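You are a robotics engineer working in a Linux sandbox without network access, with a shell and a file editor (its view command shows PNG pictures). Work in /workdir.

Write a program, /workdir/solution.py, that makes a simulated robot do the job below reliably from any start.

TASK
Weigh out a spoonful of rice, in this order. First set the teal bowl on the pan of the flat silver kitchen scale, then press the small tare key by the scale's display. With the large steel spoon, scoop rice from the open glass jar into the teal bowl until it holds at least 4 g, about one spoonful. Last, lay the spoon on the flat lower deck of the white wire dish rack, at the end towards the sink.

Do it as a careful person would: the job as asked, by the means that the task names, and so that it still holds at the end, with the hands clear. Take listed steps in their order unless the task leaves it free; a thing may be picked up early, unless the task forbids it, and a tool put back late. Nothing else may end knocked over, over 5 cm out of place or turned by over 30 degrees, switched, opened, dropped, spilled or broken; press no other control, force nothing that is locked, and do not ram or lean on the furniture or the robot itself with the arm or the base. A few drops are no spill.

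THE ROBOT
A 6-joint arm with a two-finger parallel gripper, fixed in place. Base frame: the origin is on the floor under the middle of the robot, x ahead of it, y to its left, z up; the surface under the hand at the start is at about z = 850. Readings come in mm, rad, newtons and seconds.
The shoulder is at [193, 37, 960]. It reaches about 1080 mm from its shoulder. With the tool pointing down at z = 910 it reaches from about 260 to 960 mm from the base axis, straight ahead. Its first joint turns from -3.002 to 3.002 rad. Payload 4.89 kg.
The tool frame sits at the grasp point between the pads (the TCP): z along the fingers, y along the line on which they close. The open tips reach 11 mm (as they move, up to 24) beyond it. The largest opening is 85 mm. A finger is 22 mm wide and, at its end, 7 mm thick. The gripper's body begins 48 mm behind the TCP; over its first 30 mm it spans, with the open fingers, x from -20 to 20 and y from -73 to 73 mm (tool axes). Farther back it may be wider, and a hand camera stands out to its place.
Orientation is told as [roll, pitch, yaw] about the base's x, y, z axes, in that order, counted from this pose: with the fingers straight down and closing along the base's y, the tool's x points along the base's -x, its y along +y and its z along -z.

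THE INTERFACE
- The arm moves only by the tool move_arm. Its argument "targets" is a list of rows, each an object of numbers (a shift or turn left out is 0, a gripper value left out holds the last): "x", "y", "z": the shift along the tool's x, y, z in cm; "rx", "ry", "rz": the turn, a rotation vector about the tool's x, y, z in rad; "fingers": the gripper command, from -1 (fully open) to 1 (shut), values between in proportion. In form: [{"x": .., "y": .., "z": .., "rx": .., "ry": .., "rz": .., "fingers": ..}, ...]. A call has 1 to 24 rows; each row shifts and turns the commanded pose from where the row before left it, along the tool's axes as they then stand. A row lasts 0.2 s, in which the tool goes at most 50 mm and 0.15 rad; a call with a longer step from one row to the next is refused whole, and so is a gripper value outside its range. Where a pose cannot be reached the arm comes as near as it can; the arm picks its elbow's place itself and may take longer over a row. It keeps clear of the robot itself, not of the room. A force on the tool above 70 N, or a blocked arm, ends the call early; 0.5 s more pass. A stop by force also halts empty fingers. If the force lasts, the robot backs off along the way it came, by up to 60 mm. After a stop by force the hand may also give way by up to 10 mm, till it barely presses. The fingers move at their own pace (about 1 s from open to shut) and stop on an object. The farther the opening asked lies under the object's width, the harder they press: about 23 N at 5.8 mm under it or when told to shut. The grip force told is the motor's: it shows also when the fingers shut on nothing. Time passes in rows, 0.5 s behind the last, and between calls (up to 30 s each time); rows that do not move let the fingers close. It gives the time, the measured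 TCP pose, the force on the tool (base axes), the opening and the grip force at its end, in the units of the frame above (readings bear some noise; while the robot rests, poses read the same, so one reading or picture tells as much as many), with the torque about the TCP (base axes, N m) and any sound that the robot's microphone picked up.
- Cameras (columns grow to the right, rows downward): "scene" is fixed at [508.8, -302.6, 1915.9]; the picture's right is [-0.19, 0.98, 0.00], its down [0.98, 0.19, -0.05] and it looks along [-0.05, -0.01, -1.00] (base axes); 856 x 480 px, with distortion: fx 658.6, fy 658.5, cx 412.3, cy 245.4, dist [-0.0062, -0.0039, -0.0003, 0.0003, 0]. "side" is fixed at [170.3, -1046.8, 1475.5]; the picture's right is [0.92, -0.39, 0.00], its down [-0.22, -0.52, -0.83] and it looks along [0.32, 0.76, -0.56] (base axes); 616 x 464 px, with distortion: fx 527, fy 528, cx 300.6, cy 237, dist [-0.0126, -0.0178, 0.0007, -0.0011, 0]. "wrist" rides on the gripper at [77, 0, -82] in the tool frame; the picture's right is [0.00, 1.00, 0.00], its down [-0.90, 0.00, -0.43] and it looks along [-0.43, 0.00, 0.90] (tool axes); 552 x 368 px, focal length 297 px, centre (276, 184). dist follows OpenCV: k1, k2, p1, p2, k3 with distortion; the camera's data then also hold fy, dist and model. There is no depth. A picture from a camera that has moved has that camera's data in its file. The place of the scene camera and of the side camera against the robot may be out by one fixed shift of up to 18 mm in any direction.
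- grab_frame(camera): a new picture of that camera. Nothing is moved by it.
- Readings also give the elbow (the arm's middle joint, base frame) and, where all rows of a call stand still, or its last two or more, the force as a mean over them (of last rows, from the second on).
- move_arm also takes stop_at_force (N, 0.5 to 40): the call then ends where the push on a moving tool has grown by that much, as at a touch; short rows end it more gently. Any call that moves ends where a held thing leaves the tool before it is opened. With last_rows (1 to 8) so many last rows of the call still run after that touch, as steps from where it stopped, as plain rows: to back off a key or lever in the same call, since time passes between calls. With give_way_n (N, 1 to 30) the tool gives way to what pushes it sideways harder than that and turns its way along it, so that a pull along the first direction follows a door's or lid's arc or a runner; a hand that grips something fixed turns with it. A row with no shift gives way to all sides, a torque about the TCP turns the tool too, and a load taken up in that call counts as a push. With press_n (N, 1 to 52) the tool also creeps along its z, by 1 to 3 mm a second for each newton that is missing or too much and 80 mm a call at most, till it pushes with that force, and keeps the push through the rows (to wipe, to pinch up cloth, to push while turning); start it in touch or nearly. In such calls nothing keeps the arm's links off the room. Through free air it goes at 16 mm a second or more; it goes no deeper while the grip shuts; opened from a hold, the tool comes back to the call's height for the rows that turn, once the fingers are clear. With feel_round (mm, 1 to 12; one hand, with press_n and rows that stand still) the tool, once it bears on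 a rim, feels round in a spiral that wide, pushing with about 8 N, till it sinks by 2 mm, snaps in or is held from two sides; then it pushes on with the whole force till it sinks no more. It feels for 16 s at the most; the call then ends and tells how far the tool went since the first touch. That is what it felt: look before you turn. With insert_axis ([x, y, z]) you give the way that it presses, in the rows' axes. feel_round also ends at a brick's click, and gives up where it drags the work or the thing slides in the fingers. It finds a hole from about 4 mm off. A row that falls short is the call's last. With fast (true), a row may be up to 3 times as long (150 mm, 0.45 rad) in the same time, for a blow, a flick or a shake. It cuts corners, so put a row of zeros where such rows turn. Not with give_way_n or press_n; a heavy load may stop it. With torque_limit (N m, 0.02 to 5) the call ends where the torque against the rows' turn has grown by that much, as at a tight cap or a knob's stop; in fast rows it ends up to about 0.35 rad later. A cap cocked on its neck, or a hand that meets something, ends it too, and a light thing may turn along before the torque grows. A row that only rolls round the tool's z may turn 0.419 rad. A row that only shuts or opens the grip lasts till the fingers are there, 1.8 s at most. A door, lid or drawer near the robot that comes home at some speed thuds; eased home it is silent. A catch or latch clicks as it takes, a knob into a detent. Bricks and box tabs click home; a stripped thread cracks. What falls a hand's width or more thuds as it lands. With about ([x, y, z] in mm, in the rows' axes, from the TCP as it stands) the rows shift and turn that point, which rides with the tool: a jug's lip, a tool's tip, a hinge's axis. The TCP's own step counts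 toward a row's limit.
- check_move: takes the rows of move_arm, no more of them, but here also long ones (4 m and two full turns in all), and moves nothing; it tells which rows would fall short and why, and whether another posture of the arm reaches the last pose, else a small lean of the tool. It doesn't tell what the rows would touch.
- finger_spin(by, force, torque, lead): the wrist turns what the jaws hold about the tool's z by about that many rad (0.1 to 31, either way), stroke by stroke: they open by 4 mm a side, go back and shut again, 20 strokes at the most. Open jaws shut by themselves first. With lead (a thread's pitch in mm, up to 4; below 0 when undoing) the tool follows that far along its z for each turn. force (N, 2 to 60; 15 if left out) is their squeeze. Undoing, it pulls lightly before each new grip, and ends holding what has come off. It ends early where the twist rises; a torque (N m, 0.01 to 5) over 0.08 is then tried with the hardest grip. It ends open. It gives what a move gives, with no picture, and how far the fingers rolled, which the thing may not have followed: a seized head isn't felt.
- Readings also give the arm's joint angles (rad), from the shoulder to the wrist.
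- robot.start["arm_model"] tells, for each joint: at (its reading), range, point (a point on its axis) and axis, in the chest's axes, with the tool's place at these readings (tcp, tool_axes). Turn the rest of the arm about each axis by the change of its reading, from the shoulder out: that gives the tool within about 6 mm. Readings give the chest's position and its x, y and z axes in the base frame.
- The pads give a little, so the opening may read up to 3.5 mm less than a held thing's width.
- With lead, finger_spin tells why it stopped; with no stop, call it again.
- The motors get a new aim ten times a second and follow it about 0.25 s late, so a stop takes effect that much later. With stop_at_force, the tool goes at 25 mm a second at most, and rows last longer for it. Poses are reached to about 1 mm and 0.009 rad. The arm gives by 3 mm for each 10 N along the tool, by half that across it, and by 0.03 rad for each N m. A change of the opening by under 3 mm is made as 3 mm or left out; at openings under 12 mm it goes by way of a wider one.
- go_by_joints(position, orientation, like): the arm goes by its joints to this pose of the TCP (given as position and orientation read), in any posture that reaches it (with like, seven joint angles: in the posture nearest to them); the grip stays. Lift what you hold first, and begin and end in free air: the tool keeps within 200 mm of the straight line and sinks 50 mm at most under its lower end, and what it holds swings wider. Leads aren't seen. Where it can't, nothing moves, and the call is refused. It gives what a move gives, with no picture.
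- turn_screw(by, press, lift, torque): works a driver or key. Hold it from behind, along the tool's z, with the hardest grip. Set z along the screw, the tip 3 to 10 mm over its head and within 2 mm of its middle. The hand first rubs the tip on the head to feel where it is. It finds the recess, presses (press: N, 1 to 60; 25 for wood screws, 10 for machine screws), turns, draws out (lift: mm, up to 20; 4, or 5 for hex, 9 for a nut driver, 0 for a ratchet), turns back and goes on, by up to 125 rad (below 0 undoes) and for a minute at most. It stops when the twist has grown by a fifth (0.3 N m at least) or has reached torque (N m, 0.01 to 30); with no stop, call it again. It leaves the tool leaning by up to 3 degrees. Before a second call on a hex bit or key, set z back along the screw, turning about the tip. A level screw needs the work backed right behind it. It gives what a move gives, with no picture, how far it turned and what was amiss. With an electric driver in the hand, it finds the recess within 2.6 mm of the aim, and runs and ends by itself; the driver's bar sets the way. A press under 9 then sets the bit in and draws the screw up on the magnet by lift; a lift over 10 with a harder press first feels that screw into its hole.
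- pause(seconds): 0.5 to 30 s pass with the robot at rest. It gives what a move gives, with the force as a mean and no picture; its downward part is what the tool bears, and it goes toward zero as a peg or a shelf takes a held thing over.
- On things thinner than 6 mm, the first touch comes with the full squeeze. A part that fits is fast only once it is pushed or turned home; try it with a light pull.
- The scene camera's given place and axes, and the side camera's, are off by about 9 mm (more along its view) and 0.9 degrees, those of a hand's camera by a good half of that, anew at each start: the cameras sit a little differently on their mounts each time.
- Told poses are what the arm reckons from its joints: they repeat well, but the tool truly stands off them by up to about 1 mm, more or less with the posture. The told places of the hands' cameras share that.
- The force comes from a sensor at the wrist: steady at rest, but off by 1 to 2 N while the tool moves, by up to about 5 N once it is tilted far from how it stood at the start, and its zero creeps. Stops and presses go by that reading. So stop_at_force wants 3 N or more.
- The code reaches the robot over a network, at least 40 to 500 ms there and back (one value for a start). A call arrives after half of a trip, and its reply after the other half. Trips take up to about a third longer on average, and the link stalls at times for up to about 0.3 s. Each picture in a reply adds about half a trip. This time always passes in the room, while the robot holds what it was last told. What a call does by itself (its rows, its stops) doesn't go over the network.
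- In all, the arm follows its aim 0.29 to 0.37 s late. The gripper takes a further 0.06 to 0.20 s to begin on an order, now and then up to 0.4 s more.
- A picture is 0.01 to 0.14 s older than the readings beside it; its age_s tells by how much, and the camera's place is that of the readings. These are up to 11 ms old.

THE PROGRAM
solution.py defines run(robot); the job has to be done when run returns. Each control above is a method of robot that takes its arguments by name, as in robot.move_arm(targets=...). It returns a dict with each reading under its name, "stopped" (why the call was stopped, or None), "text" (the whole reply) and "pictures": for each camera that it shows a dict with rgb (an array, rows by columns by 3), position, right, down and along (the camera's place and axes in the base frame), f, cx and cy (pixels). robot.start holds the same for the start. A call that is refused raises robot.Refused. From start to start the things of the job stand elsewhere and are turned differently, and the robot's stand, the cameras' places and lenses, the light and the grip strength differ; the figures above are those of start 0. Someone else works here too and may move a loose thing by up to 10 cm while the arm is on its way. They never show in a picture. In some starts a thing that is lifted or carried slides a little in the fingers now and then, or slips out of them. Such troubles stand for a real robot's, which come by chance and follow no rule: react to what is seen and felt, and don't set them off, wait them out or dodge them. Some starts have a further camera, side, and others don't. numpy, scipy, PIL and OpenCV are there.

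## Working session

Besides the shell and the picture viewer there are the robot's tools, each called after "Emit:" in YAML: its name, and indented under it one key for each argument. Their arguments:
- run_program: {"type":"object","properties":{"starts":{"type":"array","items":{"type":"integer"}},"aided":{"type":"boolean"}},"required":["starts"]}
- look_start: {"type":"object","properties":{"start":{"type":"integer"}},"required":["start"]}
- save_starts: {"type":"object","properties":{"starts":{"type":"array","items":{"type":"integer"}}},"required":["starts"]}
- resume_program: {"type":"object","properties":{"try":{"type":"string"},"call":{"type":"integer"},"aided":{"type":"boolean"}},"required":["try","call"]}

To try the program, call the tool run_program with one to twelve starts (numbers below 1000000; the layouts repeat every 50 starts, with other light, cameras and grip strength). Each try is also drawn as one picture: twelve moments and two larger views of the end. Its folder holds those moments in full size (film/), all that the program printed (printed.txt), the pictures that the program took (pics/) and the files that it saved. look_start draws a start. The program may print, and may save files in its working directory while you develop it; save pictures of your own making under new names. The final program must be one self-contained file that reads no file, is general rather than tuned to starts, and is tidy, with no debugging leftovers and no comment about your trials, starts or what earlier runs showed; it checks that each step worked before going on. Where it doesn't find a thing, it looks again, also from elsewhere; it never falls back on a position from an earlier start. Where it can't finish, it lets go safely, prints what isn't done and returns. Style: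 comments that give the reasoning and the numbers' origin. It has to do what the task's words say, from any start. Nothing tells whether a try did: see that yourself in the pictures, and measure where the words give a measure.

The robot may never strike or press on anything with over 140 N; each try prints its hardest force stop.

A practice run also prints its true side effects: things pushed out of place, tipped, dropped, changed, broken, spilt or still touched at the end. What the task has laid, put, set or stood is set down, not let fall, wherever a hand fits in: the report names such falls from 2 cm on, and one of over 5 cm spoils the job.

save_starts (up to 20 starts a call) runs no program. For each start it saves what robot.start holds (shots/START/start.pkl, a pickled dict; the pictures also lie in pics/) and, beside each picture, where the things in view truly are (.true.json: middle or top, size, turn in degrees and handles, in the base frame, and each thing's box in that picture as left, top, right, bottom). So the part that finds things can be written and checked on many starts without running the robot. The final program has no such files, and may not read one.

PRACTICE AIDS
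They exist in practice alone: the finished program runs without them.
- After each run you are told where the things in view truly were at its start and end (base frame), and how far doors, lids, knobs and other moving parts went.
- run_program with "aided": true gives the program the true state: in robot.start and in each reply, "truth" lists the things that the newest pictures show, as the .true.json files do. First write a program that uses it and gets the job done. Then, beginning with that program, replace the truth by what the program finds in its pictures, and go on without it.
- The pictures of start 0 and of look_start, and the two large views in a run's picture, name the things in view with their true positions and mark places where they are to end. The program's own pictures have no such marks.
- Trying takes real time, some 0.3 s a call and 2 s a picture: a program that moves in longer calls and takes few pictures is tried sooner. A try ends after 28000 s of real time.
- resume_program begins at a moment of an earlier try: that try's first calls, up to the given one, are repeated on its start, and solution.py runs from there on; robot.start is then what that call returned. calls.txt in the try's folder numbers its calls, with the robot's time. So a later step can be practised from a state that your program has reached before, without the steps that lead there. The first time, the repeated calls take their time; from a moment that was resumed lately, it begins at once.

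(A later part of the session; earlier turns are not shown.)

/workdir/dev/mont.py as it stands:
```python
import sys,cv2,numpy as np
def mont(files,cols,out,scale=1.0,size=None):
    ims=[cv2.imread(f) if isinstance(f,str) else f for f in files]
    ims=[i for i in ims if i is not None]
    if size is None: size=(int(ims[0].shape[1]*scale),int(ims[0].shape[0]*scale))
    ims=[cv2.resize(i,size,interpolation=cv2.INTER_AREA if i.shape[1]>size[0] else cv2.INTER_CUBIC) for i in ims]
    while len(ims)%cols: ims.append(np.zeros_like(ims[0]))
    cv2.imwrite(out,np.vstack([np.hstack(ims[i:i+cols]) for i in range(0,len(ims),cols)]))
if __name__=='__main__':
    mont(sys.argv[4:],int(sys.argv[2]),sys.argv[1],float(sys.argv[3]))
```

View /workdir/dev/m2.png

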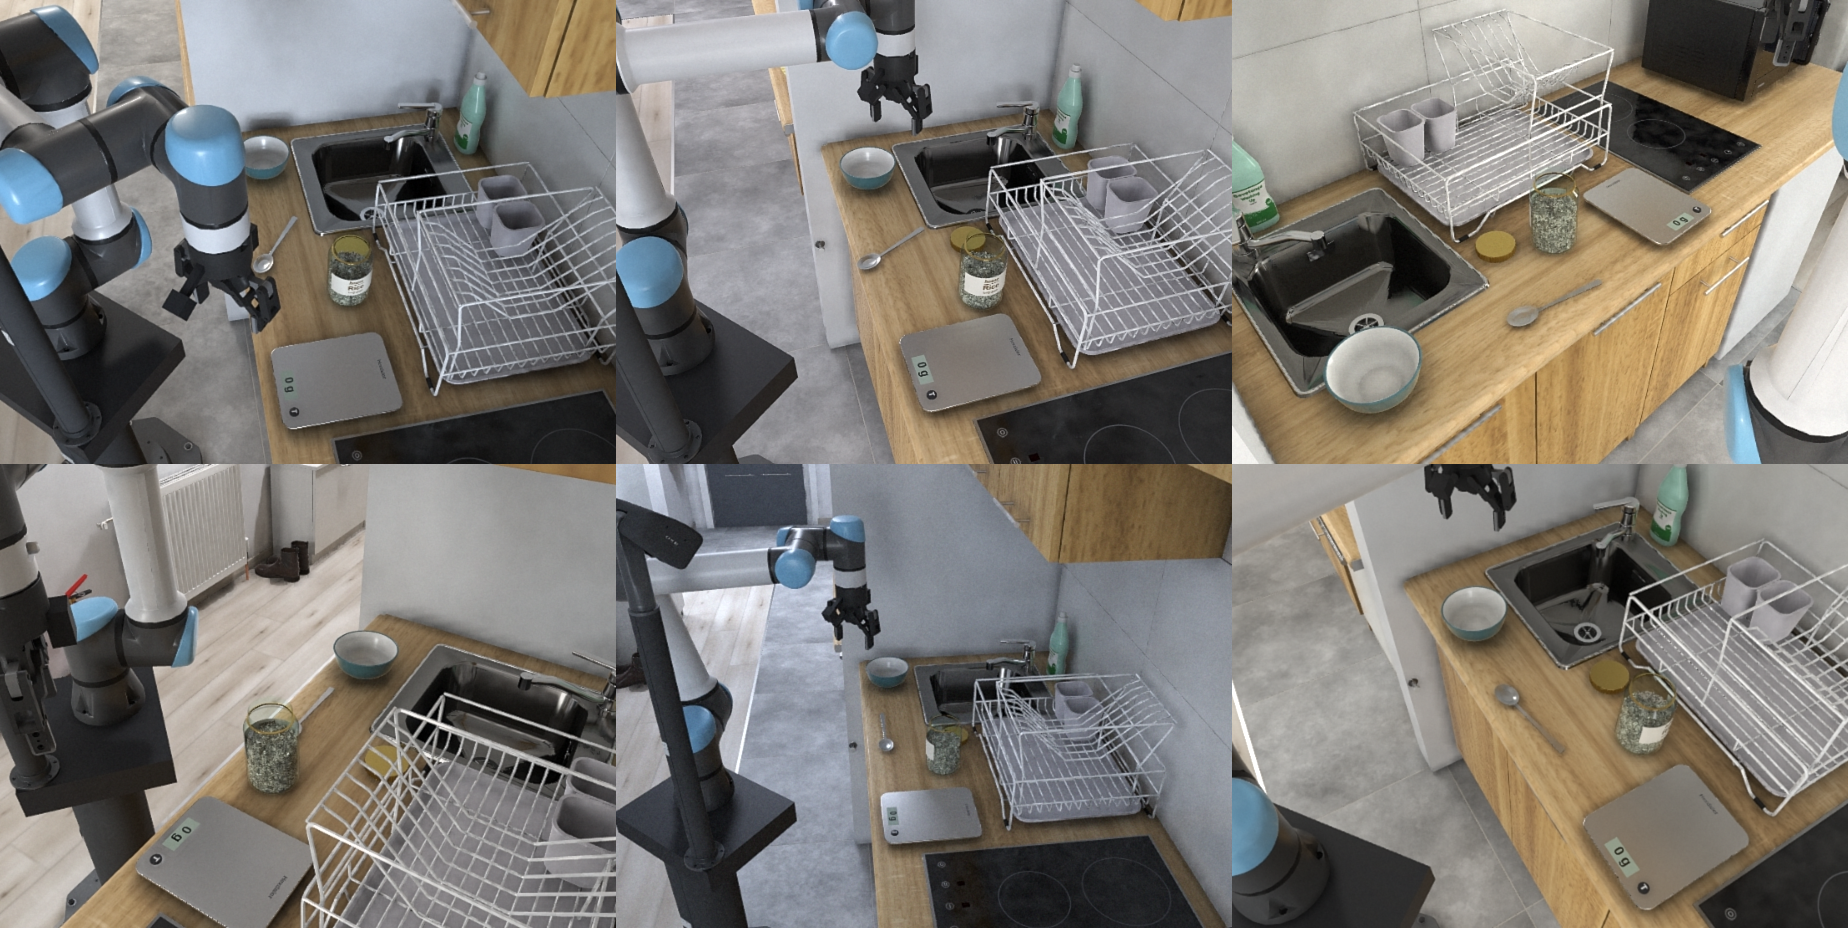

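View /workdir/dev/m3.png

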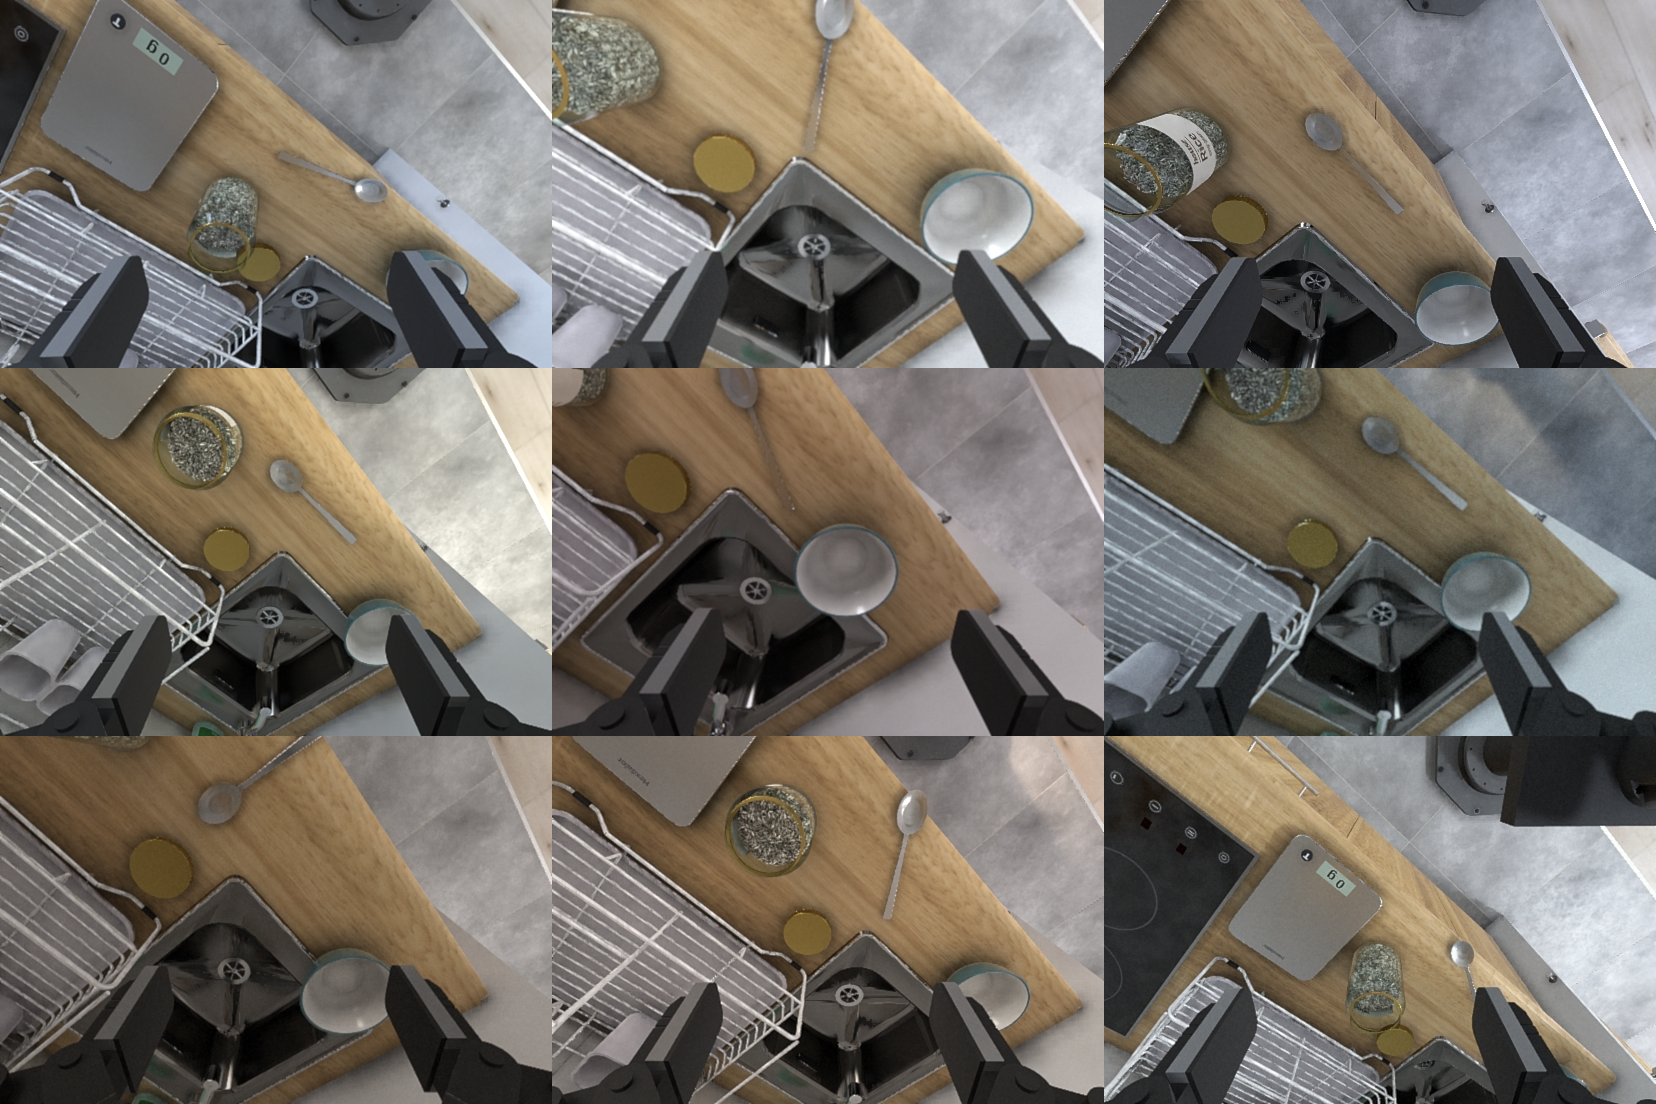

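```bash
cd /workdir; cat > dev/lib0.py <<'E'
import numpy as np, cv2, os, pickle
from scipy.spatial.transform import Rotation as Rot
R0=np.diag([-1.,1.,-1.])
def rotv(v): return Rot.from_rotvec(v).as_matrix()
def Rz(a): return rotv([0,0,a])
def Ry(a): return rotv([0,a,0])
def Rx(a): return rotv([a,0,0])
def pose_of(r): return np.array(r['position'],float), Rot.from_euler('xyz',r['orientation']).as_matrix()@R0
class Arm:
    def __init__(s,robot):
        s.robot=robot; s.take(robot.start); s.truth={}
        s.note(robot.start)
    def note(s,r):
        for t in r.get('truth',[]) or []: s.truth[t['name']]=t
    def take(s,r):
        s.r=r; s.p,s.R=pose_of(r)
    def rows(s,way,step=40,turn=0.12,fingers=None):
        rows=[];p,R=s.p,s.R
        for q,Q in way:
            q=np.array(q,float)
            rv=Rot.from_matrix(R.T@Q).as_rotvec()
            n=max(1,int(np.ceil(max(np.linalg.norm(q-p)/step,np.linalg.norm(rv)/turn))))
            for i in range(n):
                Ri=R@rotv(rv*i/n); d=Ri.T@(q-p)/n/10
                row=dict(x=d[0],y=d[1],z=d[2],rx=rv[0]/n,ry=rv[1]/n,rz=rv[2]/n)
                if fingers is not None: row['fingers']=fingers
                rows.append({k:float(v) for k,v in row.items()})
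            p,R=q,Q
        return rows
    def path(s,way,step=40,turn=0.12,fingers=None,**kw):
        rows=s.rows(way,step,turn,fingers)
        for i in range(0,len(rows),24):
            r=s.robot.move_arm(targets=rows[i:i+24],**kw); s.take(r); s.note(r)
            if r['stopped']: print('STOP',r['stopped']); break
        return r
    def go(s,p,R=None,**kw): return s.path([(p,s.R if R is None else R)],**kw)
    def grip(s,f):
        r=s.robot.move_arm(targets=[dict(fingers=float(f))]); s.take(r); return r
    def look(s,cam='wrist'):
        r=s.robot.grab_frame(camera=cam); s.note(r); return r['pictures'][cam]
CAM=np.array([77,0,-82.]); ALONG=np.array([-0.43,0,0.9028])
def view_pose(target,dist,yaw,pitch):
    R=Rz(yaw)@Ry(pitch)@R0
    return np.array(target)-R@ALONG*dist-R@CAM,R
E
cat > solution.py <<'E'
import sys,os
print(os.getcwd(), os.listdir('.'))
sys.path.insert(0,'/workdir/dev')
from lib0 import *
def run(robot):
    a=Arm(robot); T=a.truth
    jar=np.array(T['rice jar']['centre']); sp=np.array(T['spoon']['centre']); bowl=np.array(T['bowl']['centre']); pan=np.array(T['kitchen scale pan']['top']); rack=np.array(T['dish rack']['top'])
    yaw=np.radians(T['dish rack']['yaw']+90)
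    for tg,d,y,pt in [(jar+[0,0,74],230,yaw,0.44),(jar+[0,0,30],260,yaw,-0.5),(sp,220,yaw,0.44),(sp,200,yaw,-0.3),(bowl,260,yaw,0.44),(bowl,260,yaw,-0.5),(pan,300,yaw,0.44),(rack,380,yaw,0.0),(rack,480,yaw,-0.4)]:
        p,R=view_pose(tg,d,y,pt)
        a.go([a.p[0],a.p[1],max(a.p[2],1100)])
        a.go([p[0],p[1],max(p[2],1100)],R)
        r=a.go(p,R)
        print(np.round(p,1),r['text'],list(r.keys()),list(r.get('pictures',{}).keys()))
        a.look()
E
```

```text
(no output)
```

Emit:
run_program:
  starts: [0]
  aided: true

```text
start 0: the program ran to its end; ended at 43 s after 36 calls; force stops 0; side effects: none; picture: runs/002_start0/film.png
truly, at the start (base frame, mm): bowl middle [608.0, -102.0, 880.0], turned -50.0 degrees; kitchen scale pan top [317.0, -572.0, 868.0], turned -129.0 degrees; kitchen scale tare button middle [202.0, -549.0, 869.0], slid to -0.0 (shut 0.0, open 2.0); spoon middle [417.0, -266.0, 853.0], turned 67.0 degrees; rice jar middle [458.0, -431.0, 924.0], turned 37.0 degrees; dish rack top [703.0, -566.0, 901.0], turned -129.0 degrees; kitchen scale middle [303.0, -561.0, 859.0], turned -129.0 degrees
truly, at the end (base frame, mm): bowl middle [608.0, -102.0, 880.0], turned -50.0 degrees; kitchen scale pan top [317.0, -572.0, 868.0], turned -129.0 degrees; kitchen scale tare button middle [202.0, -549.0, 869.0], slid to -0.0 (shut 0.0, open 2.0); spoon middle [417.0, -266.0, 853.0], turned 67.0 degrees; rice jar middle [458.0, -431.0, 924.0], turned 37.0 degrees; dish rack top [703.0, -566.0, 901.0], turned -129.0 degrees; lid middle [584.0, -390.0, 858.0], turned 141.0 degrees; dish rack middle [663.0, -663.0, 988.0], turned -129.0 degrees; kitchen scale middle [303.0, -561.0, 859.0], turned -129.0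 degrees; drip tray middle [663.0, -663.0, 869.0], turned -129.0 degrees; cutlery cup middle [799.0, -629.0, 948.0], turned -129.0 degrees
truly, parts that move: kitchen scale tare button slides from 0 (shut) to 2 (open) mm: -0 at the start, -0 to -0 on the way, -0 at the end; hob power key slides from 0 (shut) to 2 (open) mm: -0 at the start, -0 to -0 on the way, -0 at the end; tap spout turns from -28 (shut) to 28 (open) degrees: 0 at the start, 0 to 0 on the way, 0 at the end; kitchen tap turns from 0 (shut) to 28 (open) degrees: -0 at the start, -0 to -0 on the way, -0 at the end; back ring key slides from 0 (shut) to 2 (open) mm: -0 at the start, -0 to -0 on the way, -0 at the end; front ring key slides from 0 (shut) to 2 (open) mm: -0 at the start, -0 to -0 on the way, -0 at the end
1.768, 0.368]
elbow: [2.9, 22.9, 1381.0]
joints allow a turn about the tool's z of: [2.618, -3.316]
chest position: [0.1, 0.1, 960.1]
chest axes: [[1.0, 0.0, -0.0001], [0.0, 1.0, 0.0], [0.0001, 0.0, 1.0]] ['stopped', 'text', 'time_s', 'position', 'orientation', 'wrist_force', 'moment', 'opening', 'gripper_force', 'joint angles', 'elbow', "joints allow a turn about the tool's z of", 'chest position', 'chest axes', 'truth', 'pictures'] []
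[ 342.9 -593.  1061. ] time_s: 33.4
position: [343.8, -593.7, 1062.1]
orientation: [-0.005, 0.438, -0.681]
wrist_force: [0.6, -0.2, -1.6]
moment: [0.09, 0.12, -0.01]
opening: 85.1
gripper_force: 0.1
joint angles: [-1.244, 0.642, 0.0, 0.883, 1.15, 1.803, -0.52]
elbow: [147.9, -239.0, 1300.1]
joints allow a turn about the tool's z of: [3.491, -2.443]
chest position: [-0.0, 0.1, 960.1]
chest axes: [[1.0, 0.0, 0.0], [0.0, 1.0, 0.0], [0.0, 0.0, 1.0]] ['stopped', 'text', 'time_s', 'position', 'orientation', 'wrist_force', 'moment', 'opening', 'gripper_force', 'joint angles', 'elbow', "joints allow a turn about the tool's z of", 'chest position', 'chest axes', 'truth', 'pictures'] []
[ 635.9 -511.6 1162.1] time_s: 39.0
position: [635.2, -512.2, 1162.5]
orientation: [-0.002, 0.002, -0.684]
wrist_force: [-0.2, 0.3, -0.1]
moment: [-0.06, -0.04, -0.01]
opening: 85.1
gripper_force: 0.0
joint angles: [-0.902, 0.754, 0.0, 0.466, 1.218, 1.573, -0.218]
elbow: [246.1, -223.9, 1269.8]
joints allow a turn about the tool's z of: [3.142, -2.793]
chest position: [-0.0, 0.1, 960.1]
chest axes: [[1.0, 0.0, 0.0], [0.0, 1.0, 0.0], [0.0, 0.0, 1.0]] ['stopped', 'text', 'time_s', 'position', 'orientation', 'wrist_force', 'moment', 'opening', 'gripper_force', 'joint angles', 'elbow', "joints allow a turn about the tool's z of", 'chest position', 'chest axes', 'truth', 'pictures'] []
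[ 504.  -404.9 1174.2] time_s: 42.5
position: [504.1, -404.9, 1174.6]
orientation: [-0.002, -0.403, -0.675]
wrist_force: [-0.1, -0.8, 0.4]
moment: [0.09, 0.04, 0.03]
opening: 85.1
gripper_force: 0.0
joint angles: [-1.018, 0.01, 0.0, 1.625, 2.019, 1.442, -0.316]
elbow: [68.0, 0.1, 1384.9]
joints allow a turn about the tool's z of: [3.316, -2.618]
chest position: [-0.0, 0.1, 960.1]
chest axes: [[1.0, 0.0, 0.0], [0.0, 1.0, 0.0], [0.0, 0.0, 1.0]] ['stopped', 'text', 'time_s', 'position', 'orientation', 'wrist_force', 'moment', 'opening', 'gripper_force', 'joint angles', 'elbow', "joints allow a turn about the tool's z of", 'chest position', 'chest axes', 'truth', 'pictures'] []
```

```bash
cd /workdir; ls -R runs/002_start0 | head -70; head -60 runs/002_start0/printed.txt; cat runs/002_start0/calls.txt | head -20 | cut -c1-200; cat runs/002_start0/pics/*4_wrist.json;  python3 dev/mont.py dev/m3.png 3 1.15 runs/002_start0/pics/0[0-9][1-9]_wrist.png
```

```text
runs/002_start0:
calls.txt
film
film.png
pics
printed.txt
solution.py

runs/002_start0/film:
00_0s.png
01_7s.png
02_7s.png
03_12s.png
04_18s.png
05_24s.png
06_24s.png
07_29s.png
08_34s.png
09_40s.png
10_40s.png
11_43s.png

runs/002_start0/pics:
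000_scene.json
000_scene.png
000_side.json
000_side.png
000_wrist.json
000_wrist.png
004_wrist.json
004_wrist.png
009_wrist.json
009_wrist.png
014_wrist.json
014_wrist.png
019_wrist.json
019_wrist.png
023_wrist.json
023_wrist.png
028_wrist.json
028_wrist.png
033_wrist.json
033_wrist.png
038_wrist.json
038_wrist.png
043_wrist.json
043_wrist.png
/workdir/runs/002_start0 ['.link', 'solution.py', 'printed.txt', 'pics']
[ 484.2 -452.2 1121. ] time_s: 3.9
position: [484.2, -451.9, 1121.6]
orientation: [0.0, 0.442, -0.679]
wrist_force: [1.0, 0.8, -2.3]
moment: [0.05, 0.21, 0.04]
opening: 85.1
gripper_force: 0.1
joint angles: [-0.984, 0.578, 0.0, 0.826, 0.981, 1.7, -0.278]
elbow: [193.8, -189.2, 1316.0]
joints allow a turn about the tool's z of: [3.316, -2.793]
chest position: [-0.0, 0.1, 960.1]
chest axes: [[1.0, 0.0, 0.0], [0.0, 1.0, 0.0], [0.0, 0.0, 1.0]] ['stopped', 'text', 'time_s', 'position', 'orientation', 'wrist_force', 'moment', 'opening', 'gripper_force', 'joint angles', 'elbow', "joints allow a turn about the tool's z of", 'chest position', 'chest axes', 'truth', 'pictures'] []
[ 377.4 -365.7 1071.3] time_s: 7.9
position: [377.0, -365.8, 1071.7]
orientation: [-0.005, -0.498, -0.676]
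wrist_force: [0.0, -0.7, 1.0]
moment: [0.06, 0.09, 0.04]
opening: 85.1
gripper_force: 0.1
joint angles: [-1.279, -0.279, 0.0, 2.175, 2.318, 1.3, -0.545]
elbow: [33.1, 114.1, 1368.9]
joints allow a turn about the tool's z of: [3.491, -2.443]
chest position: [-0.0, 0.1, 960.1]
chest axes: [[1.0, 0.0, 0.0], [0.0, 1.0, 0.0], [0.0, 0.0, 1.0]] ['stopped', 'text', 'time_s', 'position', 'orientation', 'wrist_force', 'moment', 'opening', 'gripper_force', 'joint angles', 'elbow', "joints allow a turn about the tool's z of", 'chest position', 'chest axes', 'truth', 'pictures'] []
[ 443.2 -287.2  966. ] time_s: 12.5
position: [443.1, -286.5, 965.1]
orientation: [0.007, 0.436, -0.677]
wrist_force: [1.1, 0.4, -1.7]
moment: [0.02, 0.17, 0.04]
opening: 85.1
gripper_force: 0.0
joint angles: [-0.883, 0.262, 0.0, 1.688, 1.518, 1.651, -0.188]
elbow: [135.0, -80.0, 1371.1]
joints allow a turn about the tool's z of: [3.142, -2.793]
chest position: [-0.0, 0.1, 960.1]
chest axes: [[1.0, 0.0, 0.0], [0.0, 1.0, 0.0], [0.0, 0.0, 1.0]] ['stopped', 'text', 'time_s', 'position', 'orientation', 'wrist_force', 'moment', 'opening', 'gripper_force', 'joint angles', 'elbow', "joints allow a turn about the tool's z of", 'chest position', 'chest axes', 'truth', 'pictures'] []
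[ 387.7 -242.3  944.5] time_s: 17.8
position: [387.0, -241.2, 943.7]
orientation: [0.0, -0.295, -0.686]
wrist_force: [-0.9, -0.1, 0.4]
moment: [-0.02, -0.08, 0.03]
opening: 85.1
gripper_force: 0.1
joint angles: [-1.035, -0.264, 0.0, 2.436, 2.452, 1.471, -0.335]
elbow: [10.0, 99.0, 1370.1]
joints allow a turn about the tool's z of: [3.316, -2.618]
chest position: [-0.0, 0.1, 960.1]
chest axes: [[1.0, 0.0, 0.0], [0.0, 1.0, 0.0], [0.0, 0.0, 1.0]] ['stopped', 'text', 'time_s', 'position', 'orientation', 'wrist_force', 'moment', 'opening', 'gripper_force', 'joint angles', 'elbow', "joints allow a turn about the tool's z of", 'chest position', 'chest axes', 'truth', 'pictures'] []
[ 634.1 -123.1 1033. ] time_s: 22.5
position: [634.0, -124.1, 1033.3]
orientation: [0.002, 0.443, -0.677]
wrist_force: [1.6, 0.1, -1.6]
moment: [0.06, 0.24, 0.04]
opening: 85.1
gripper_force: 0.1
joint angles: [-0.478, 0.459, 0.0, 1.23, 1.255, 1.485, 0.18]
elbow: [231.0, -80.9, 1341.0]
joints allow a turn about the tool's z of: [2.793, -3.142]
chest position: [-0.0, 0.1, 960.1]
1 0.9 s move_arm
2 3.0 s move_arm
3 3.9 s move_arm
4 3.9 s grab_frame
5 4.8 s move_arm
6 7.0 s move_arm
7 7.9 s move_arm
8 7.9 s grab_frame
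9 8.8 s move_arm
10 11.0 s move_arm
11 12.5 s move_arm
12 12.5 s grab_frame
13 14.0 s move_arm
14 16.1 s move_arm
15 17.8 s move_arm
16 17.8 s grab_frame
17 19.3 s move_arm
18 21.5 s move_arm
19 22.5 s move_arm
20 22.6 s grab_frame
{"position": [457.1, -430.2, 1228.1], "right": [0.6283, 0.778, -0.0018], "down": [0.7779, -0.6283, 0.0042], "along": [0.0022, -0.004, -1.0], "f": 296.7, "cx": 276.0, "cy": 184.0, "age_s": 0.034}{"position": [415.1, -265.1, 1071.7], "right": [0.6283, 0.778, 0.0042], "down": [0.778, -0.6282, 0.0091], "along": [0.0097, -0.0025, -0.9999], "f": 296.7, "cx": 276.0, "cy": 184.0, "age_s": 0.05}
```

View /workdir/dev/m3.png

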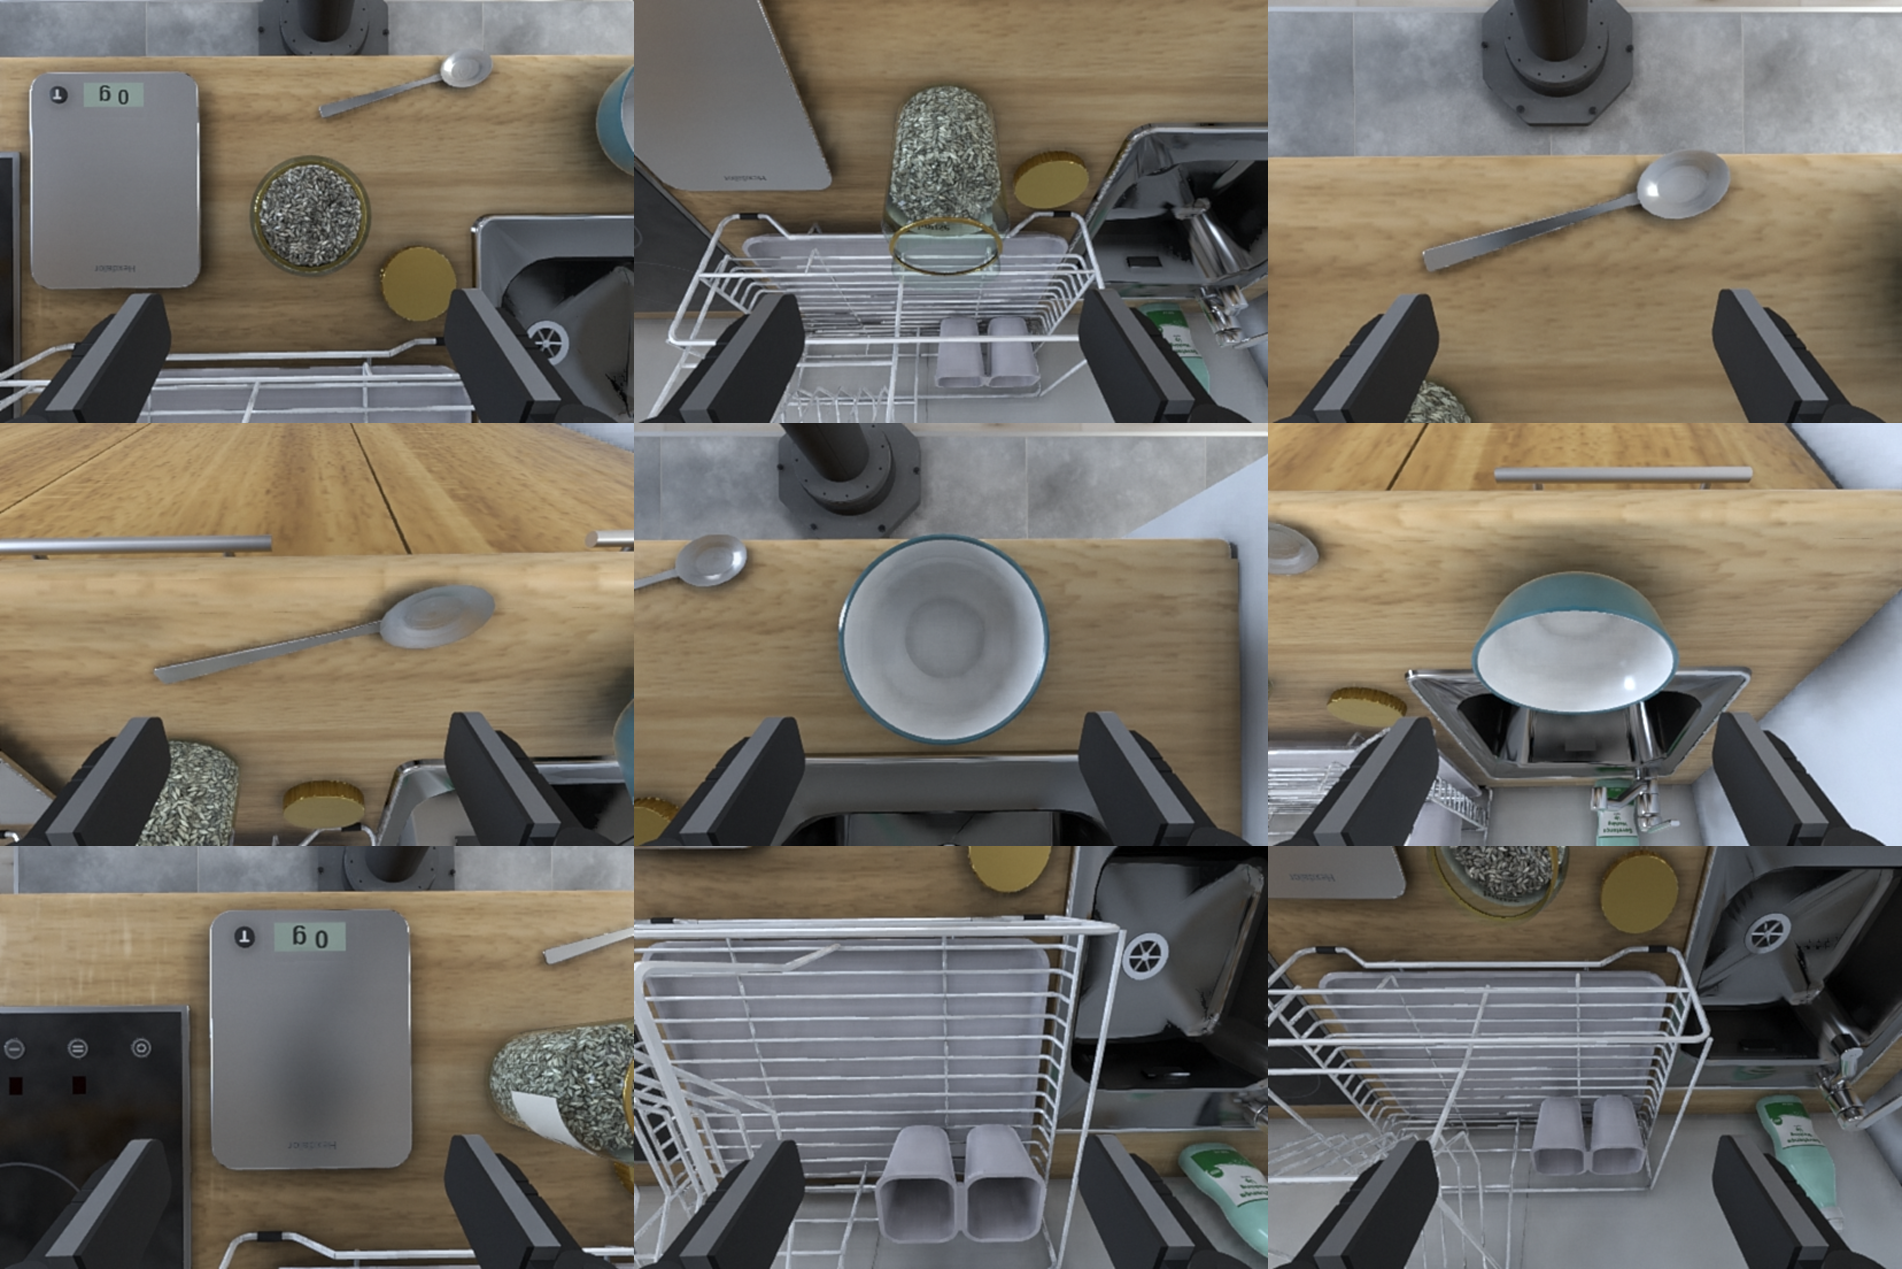

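```bash
cd /workdir; cat > solution.py <<'E'
import sys,os
sys.path.insert(0,'/workdir/dev')
from lib0 import *
def run(robot):
    a=Arm(robot); T=a.truth
    jar=np.array(T['rice jar']['centre']); sp=np.array(T['spoon']['centre']); bowl=np.array(T['bowl']['centre']); pan=np.array(T['kitchen scale pan']['top']); rack=np.array(T['dish rack']['top'])
    btn=np.array(T['kitchen scale tare button']['centre'])
    yaw=np.radians(T['dish rack']['yaw']+90)
    V=Rz(yaw)@[1,0,0]; U=Rz(yaw)@[0,1,0]; Z=np.array([0,0,1.])
    R=Rz(yaw)@R0
    q=pan+U*440-V*30; q[2]=1050
    a.go(q,R); q[2]=890; a.go(q,R)
    for f in (-1,-0.5,0,0.25,0.5,0.75,1):
        r=a.grip(f); o=r['opening']
        q[2]=882;a.go(q,R)
        r=a.go(q-Z*30,R,step=2,stop_at_force=5)
        print(f,o,r['position'],r['wrist_force'],r['stopped'])
        r=robot.pause(seconds=0.5); a.take(r); print('   ',r['position'],r['wrist_force'])
        r=robot.move_arm(targets=[dict(z=-1.0)]); a.take(r); print('   up10',r['position'],r['wrist_force'])
        q[2]=890;a.go(q,R)
    a.look()
    a.grip(0)
    tilt=0.3
    Rb=Rz(yaw)@Rx(tilt)@R0
    print(Rb[:,2]@U)
    g=bowl-U*62; g[2]=899
    a.go([a.p[0],a.p[1],980]); a.go(g-Rb[:,2]*70,Rb); a.look()
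    r=a.go(g,Rb,step=5,stop_at_force=6); print(r['text'])
    r=a.grip(1); print(r['text']); a.look(); a.look('side'); print(T['bowl'])
    r=a.go(g+Z*40,Rb,step=10); print(r['text']); a.look(); a.look('side'); print(T['bowl'])
    a.go(g+Z*175,Rb)
    g2=pan-U*62; g2[2]=899+18
    a.go([g2[0],g2[1],g[2]+175],Rb); a.look('side'); print(T['bowl'])
    r=a.go(g2+Z*15,Rb); print(r['text'])
    r=a.go(g2-Z*10,Rb,step=2,stop_at_force=4); print(r['text'])
    a.grip(0.2); a.look('side'); print(T['bowl'])
    a.go(g2-Rb[:,2]*70,Rb); a.grip(1)
    p,Rv=view_pose(btn+U*30,200,yaw,0.3); a.go(p,Rv); a.look(); print(T)
    a.go(btn+Z*80,R); a.go(btn+Z*34,R); a.look()
    r=a.go(btn+Z*15,R,step=1,stop_at_force=8); print(r['text'])
    a.go(btn+Z*80,R); a.go(p,Rv); a.look(); print(T)
E
```

```text
(no output)
```

Emit:
run_program:
  starts: [0]
  aided: true

```text
start 0: the program ran to its end; ended at 85 s after 74 calls; force stops 0; side effects: none; picture: runs/003_start0/film.png
truly, at the start (base frame, mm): bowl middle [608.0, -102.0, 880.0], turned -50.0 degrees; kitchen scale pan top [317.0, -572.0, 868.0], turned -129.0 degrees; kitchen scale tare button middle [202.0, -549.0, 869.0], slid to -0.0 (shut 0.0, open 2.0); spoon middle [417.0, -266.0, 853.0], turned 67.0 degrees; rice jar middle [458.0, -431.0, 924.0], turned 37.0 degrees; dish rack top [703.0, -566.0, 901.0], turned -129.0 degrees; kitchen scale middle [303.0, -561.0, 859.0], turned -129.0 degrees
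truly, at the end (base frame, mm): bowl middle [611.0, -69.0, 880.0], turned -46.0 degrees; kitchen scale pan top [317.0, -572.0, 868.0], turned -129.0 degrees; kitchen scale tare button middle [202.0, -549.0, 869.0], slid to -0.0 (shut 0.0, open 2.0); spoon middle [417.0, -266.0, 853.0], turned 67.0 degrees; rice jar middle [458.0, -431.0, 924.0], turned 37.0 degrees; dish rack top [703.0, -566.0, 901.0], turned -129.0 degrees; kitchen scale middle [303.0, -561.0, 859.0], turned -129.0 degrees; hob power key middle [215.0, -680.0, 856.0], slid to -0.0 (shut 0.0, open 2.0); back ring key middle [180.0, -722.0, 856.0], slid to -0.0 (shut 0.0, open 2.0); lid middle [584.0, -390.0, 858.0], turned 141.0 degrees; dish rack middle [663.0, -663.0, 988.0], turned -129.0 degrees
truly, parts that move: kitchen scale tare button slides from 0 (shut) to 2 (open) mm: -0 at the start, -0 to 1.5 on the way, -0 at the end; tap spout turns from -28 (shut) to 28 (open) degrees: 0 at the start, 0 to 0 on the way, 0 at the end; left sink cupboard door turns from 0 (shut) to 88 (open) degrees: 0 at the start, 0 to 0 on the way, 0 at the end; hob power key slides from 0 (shut) to 2 (open) mm: -0 at the start, -0 to -0 on the way, -0 at the end; back ring key slides from 0 (shut) to 2 (open) mm: -0 at the start, -0 to -0 on the way, -0 at the end; front ring key slides from 0 (shut) to 2 (open) mm: -0 at the start, -0 to -0 on the way, -0 at the end
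 as far along as the tool got
{'bowl': {'name': 'bowl', 'centre': [611.0, -69.0, 880.0], 'size': [136.0, 133.0, 59.0], 'yaw': -46.0, 'tilt': 0, 'foot_top_z': [850.0, 909.0]}, 'kitchen scale pan': {'name': 'kitchen scale pan', 'top': [317.0, -572.0, 868.0], 'size': [146.0, 140.0], 'yaw': -129.0}, 'kitchen scale tare button': {'name': 'kitchen scale tare button', 'centre': [202.0, -549.0, 869.0], 'handles': [[202.0, -549.0, 871.0]], 'moves': 'slides', 'axis': [0.0, 0.0, -1.0], 'now': -0.0, 'shut_open': [0.0, 2.0]}, 'spoon': {'name': 'spoon', 'centre': [417.0, -266.0, 853.0], 'size': [189.0, 39.0, 6.0], 'yaw': 67.0, 'tilt': 0, 'foot_top_z': [850.0, 856.0]}, 'rice jar': {'name': 'rice jar', 'centre': [458.0, -431.0, 924.0], 'size': [90.0, 90.0, 148.0], 'yaw': 37.0, 'tilt': 0, 'foot_top_z': [850.0, 998.0]}, 'dish rack': {'name': 'dish rack', 'centre': [663.0, -663.0, 988.0], 'size': [437.0, 349.0, 275.0], 'yaw': -129.0, 'tilt': 0, 'foot_top_z': [850.0, 1126.0]}, 'kitchen scale': {'name': 'kitchen scale', 'centre': [303.0, -561.0, 859.0], 'size': [170.0, 220.0, 18.0], 'yaw': -129.0, 'tilt': 0, 'foot_top_z': [850.0, 868.0]}, 'lid': {'name': 'lid', 'centre': [584.0, -390.0, 858.0], 'size': [77.0, 76.0, 15.0], 'yaw': 141.0, 'tilt': 0, 'foot_top_z': [850.0, 865.0]}, 'tap spout': {'name': 'tap spout', 'centre': [978.0, -294.0, 902.0], 'handles': [[941.0, -289.0, 920.0]], 'moves': 'turns', 'axis': [0.0, 0.0, 1.0], 'pivot': [1046.0, -302.0, 850.0], 'now': 0.0, 'shut_open': [-28.0, 28.0]}, 'left sink cupboard door': {'name': 'left sink cupboard door', 'centre': [611.0, -58.0, 460.0], 'handles': [[579.0, -32.0, 780.0]], 'moves': 'turns', 'axis': [0.0, 0.0, -1.0], 'pivot': [730.0, 100.0, 100.0], 'now': 0.0, 'shut_open': [0.0, 88.0]}, 'hob power key': {'name': 'hob power key', 'centre':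 [215.0, -680.0, 856.0], 'handles': [[215.0, -680.0, 857.0]], 'moves': 'slides', 'axis': [0.0, 0.0, -1.0], 'now': -0.0, 'shut_open': [0.0, 2.0]}, 'back ring key': {'name': 'back ring key', 'centre': [180.0, -722.0, 856.0], 'handles': [[180.0, -722.0, 857.0]], 'moves': 'slides', 'axis': [0.0, 0.0, -1.0], 'now': -0.0, 'shut_open': [0.0, 2.0]}, 'front ring key': {'name': 'front ring key', 'centre': [145.0, -765.0, 856.0], 'handles': [[145.0, -765.0, 857.0]], 'moves': 'slides', 'axis': [0.0, 0.0, -1.0], 'now': -0.0, 'shut_open': [0.0, 2.0]}, 'drip tray': {'name': 'drip tray', 'centre': [663.0, -663.0, 869.0], 'size': [410.0, 300.0, 17.0], 'yaw': -129.0, 'tilt': 0, 'foot_top_z': [860.0, 877.0]}}
```

```bash
cd /workdir; grep -v -e '^chest' -e '^elbow' -e '^joint' runs/003_start0/printed.txt | cut -c1-330; ls runs/003_start0/pics/*.png;  python3 dev/mont.py dev/m3.png 4 0.85 $(ls runs/003_start0/pics/*.png | tail -n +4)
```

```text
STOP stopped in row 5: the force on the tool changed by as much as was asked; the commanded pose now lies on the row's line, as far along as the tool got
-1 86.1 [570.8, -211.5, 876.3] [0.1, -1.2, 0.7] stopped in row 5: the force on the tool changed by as much as was asked; the commanded pose now lies on the row's line, as far along as the tool got
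    [571.1, -211.5, 876.6] [0.2, -0.6, 0.2]
   up10 [570.7, -211.3, 886.7] [0.5, 0.1, -0.7]
STOP stopped in row 10: the force on the tool changed by as much as was asked; the commanded pose now lies on the row's line, as far along as the tool got
-0.5 64.3 [570.6, -211.2, 867.9] [-0.1, 0.5, 0.2] stopped in row 10: the force on the tool changed by as much as was asked; the commanded pose now lies on the row's line, as far along as the tool got
    [570.6, -211.2, 867.9] [-0.1, 0.4, 0.1]
   up10 [570.6, -210.6, 878.1] [-0.6, -0.4, -0.5]
STOP stopped in row 7: the force on the tool changed by as much as was asked; the commanded pose now lies on the row's line, as far along as the tool got
0 42.4 [570.1, -210.4, 872.4] [-0.4, 0.0, -0.1] stopped in row 7: the force on the tool changed by as much as was asked; the commanded pose now lies on the row's line, as far along as the tool got
    [570.2, -210.5, 872.4] [-0.2, -0.1, -0.2]
   up10 [570.2, -210.5, 882.5] [0.3, 0.2, -0.6]
STOP stopped in row 7: the force on the tool changed by as much as was asked; the commanded pose now lies on the row's line, as far along as the tool got
0.25 32.3 [570.2, -211.3, 873.7] [0.3, 0.2, 0.4] stopped in row 7: the force on the tool changed by as much as was asked; the commanded pose now lies on the row's line, as far along as the tool got
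    [570.2, -211.3, 873.7] [0.1, 0.4, 0.4]
   up10 [570.4, -211.6, 884.1] [0.2, 0.2, -0.2]
STOP stopped in row 7: the force on the tool changed by as much as was asked; the commanded pose now lies on the row's line, as far along as the tool got
0.5 21.1 [569.9, -211.4, 874.4] [0.1, 0.2, 0.9] stopped in row 7: the force on the tool changed by as much as was asked; the commanded pose now lies on the row's line, as far along as the tool got
    [570.0, -211.4, 874.4] [0.7, 0.0, 0.2]
   up10 [569.9, -211.2, 884.5] [-0.2, 0.1, -0.2]
STOP stopped in row 6: the force on the tool changed by as much as was asked; the commanded pose now lies on the row's line, as far along as the tool got
0.75 10.4 [570.2, -211.3, 874.4] [0.1, 0.1, 0.8] stopped in row 6: the force on the tool changed by as much as was asked; the commanded pose now lies on the row's line, as far along as the tool got
    [570.3, -211.3, 874.4] [0.2, 0.0, 0.3]
   up10 [570.2, -211.2, 884.7] [0.1, 0.6, -0.6]
STOP stopped in row 6: the force on the tool changed by as much as was asked; the commanded pose now lies on the row's line, as far along as the tool got
1 0.0 [570.0, -211.3, 874.1] [0.0, -0.5, 0.7] stopped in row 6: the force on the tool changed by as much as was asked; the commanded pose now lies on the row's line, as far along as the tool got
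    [570.0, -211.3, 874.1] [0.1, -0.5, 0.8]
   up10 [570.0, -211.4, 884.1] [0.6, -0.1, 0.0]
0.29552020666133955
STOP stopped in row 12: the force on the tool changed by as much as was asked; the commanded pose now lies on the row's line, as far along as the tool got
time_s: 58.1
position: [564.1, -155.8, 921.9]
orientation: [0.299, 0.0, -0.681]
wrist_force: [0.2, 0.0, 2.1]
moment: [-0.05, 0.1, 0.01]
opening: 42.4
gripper_force: 0.5
stopped in row 12: the force on the tool changed by as much as was asked; the commanded pose now lies on the row's line, as far along as the tool got
time_s: 59.5
position: [564.2, -155.7, 921.4]
orientation: [0.299, 0.002, -0.681]
wrist_force: [0.4, 0.0, 0.5]
mean force: [0.72, -0.05, 1.04]
moment: [-0.07, 0.08, 0.0]
opening: 0.0
gripper_force: 18.3
{'name': 'bowl', 'centre': [611.0, -69.0, 880.0], 'size': [136.0, 133.0, 59.0], 'yaw': -46.0, 'tilt': 0, 'foot_top_z': [850.0, 909.0]}
time_s: 60.8
position: [568.8, -149.9, 939.8]
orientation: [0.299, 0.0, -0.681]
wrist_force: [0.4, 0.0, -0.3]
moment: [-0.04, 0.07, -0.01]
opening: 0.0
gripper_force: 18.5
{'name': 'bowl', 'centre': [611.0, -69.0, 880.0], 'size': [136.0, 133.0, 59.0], 'yaw': -46.0, 'tilt': 0, 'foot_top_z': [850.0, 909.0]}
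{'name': 'bowl', 'centre': [611.0, -69.0, 880.0], 'size': [136.0, 133.0, 59.0], 'yaw': -46.0, 'tilt': 0, 'foot_top_z': [850.0, 909.0]}
time_s: 67.3
position: [278.7, -621.1, 932.1]
orientation: [0.298, -0.003, -0.681]
wrist_force: [0.9, -0.4, 0.8]
moment: [-0.03, 0.18, 0.05]
opening: 0.0
gripper_force: 18.7
time_s: 70.6
position: [278.5, -619.2, 907.0]
orientation: [0.298, -0.003, -0.681]
wrist_force: [0.3, 0.4, 0.9]
moment: [-0.11, 0.07, -0.01]
opening: 0.0
gripper_force: 19.2
{'name': 'bowl', 'centre': [611.0, -69.0, 880.0], 'size': [136.0, 133.0, 59.0], 'yaw': -46.0, 'tilt': 0, 'foot_top_z': [850.0, 909.0]}
{'bowl': {'name': 'bowl', 'centre': [611.0, -69.0, 880.0], 'size': [136.0, 133.0, 59.0], 'yaw': -46.0, 'tilt': 0, 'foot_top_z': [850.0, 909.0]}, 'kitchen scale pan': {'name': 'kitchen scale pan', 'top': [317.0, -572.0, 868.0], 'size': [146.0, 140.0], 'yaw': -129.0}, 'kitchen scale tare button': {'name': 'kitchen scale tare butto
STOP stopped in row 16: the force on the tool changed by as much as was asked; the commanded pose now lies on the row's line, as far along as the tool got
time_s: 82.3
position: [202.2, -548.9, 892.7]
orientation: [0.0, -0.002, -0.681]
wrist_force: [0.5, -0.7, 2.2]
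moment: [0.09, 0.06, 0.0]
opening: 0.0
gripper_force: 13.2
heard: click
stopped in row 16: the force on the tool changed by as much as was asked; the commanded pose now lies on the row's line, as far along as the tool got
{'bowl': {'name': 'bowl', 'centre': [611.0, -69.0, 880.0], 'size': [136.0, 133.0, 59.0], 'yaw': -46.0, 'tilt': 0, 'foot_top_z': [850.0, 909.0]}, 'kitchen scale pan': {'name': 'kitchen scale pan', 'top': [317.0, -572.0, 868.0], 'size': [146.0, 140.0], 'yaw': -129.0}, 'kitchen scale tare button': {'name': 'kitchen scale tare butto
runs/003_start0/pics/000_scene.png
runs/003_start0/pics/000_side.png
runs/003_start0/pics/000_wrist.png
runs/003_start0/pics/053_wrist.png
runs/003_start0/pics/058_wrist.png
runs/003_start0/pics/062_wrist.png
runs/003_start0/pics/063_side.png
runs/003_start0/pics/065_wrist.png
runs/003_start0/pics/066_side.png
runs/003_start0/pics/070_side.png
runs/003_start0/pics/075_side.png
runs/003_start0/pics/079_wrist.png
runs/003_start0/pics/083_wrist.png
runs/003_start0/pics/088_wrist.png
```

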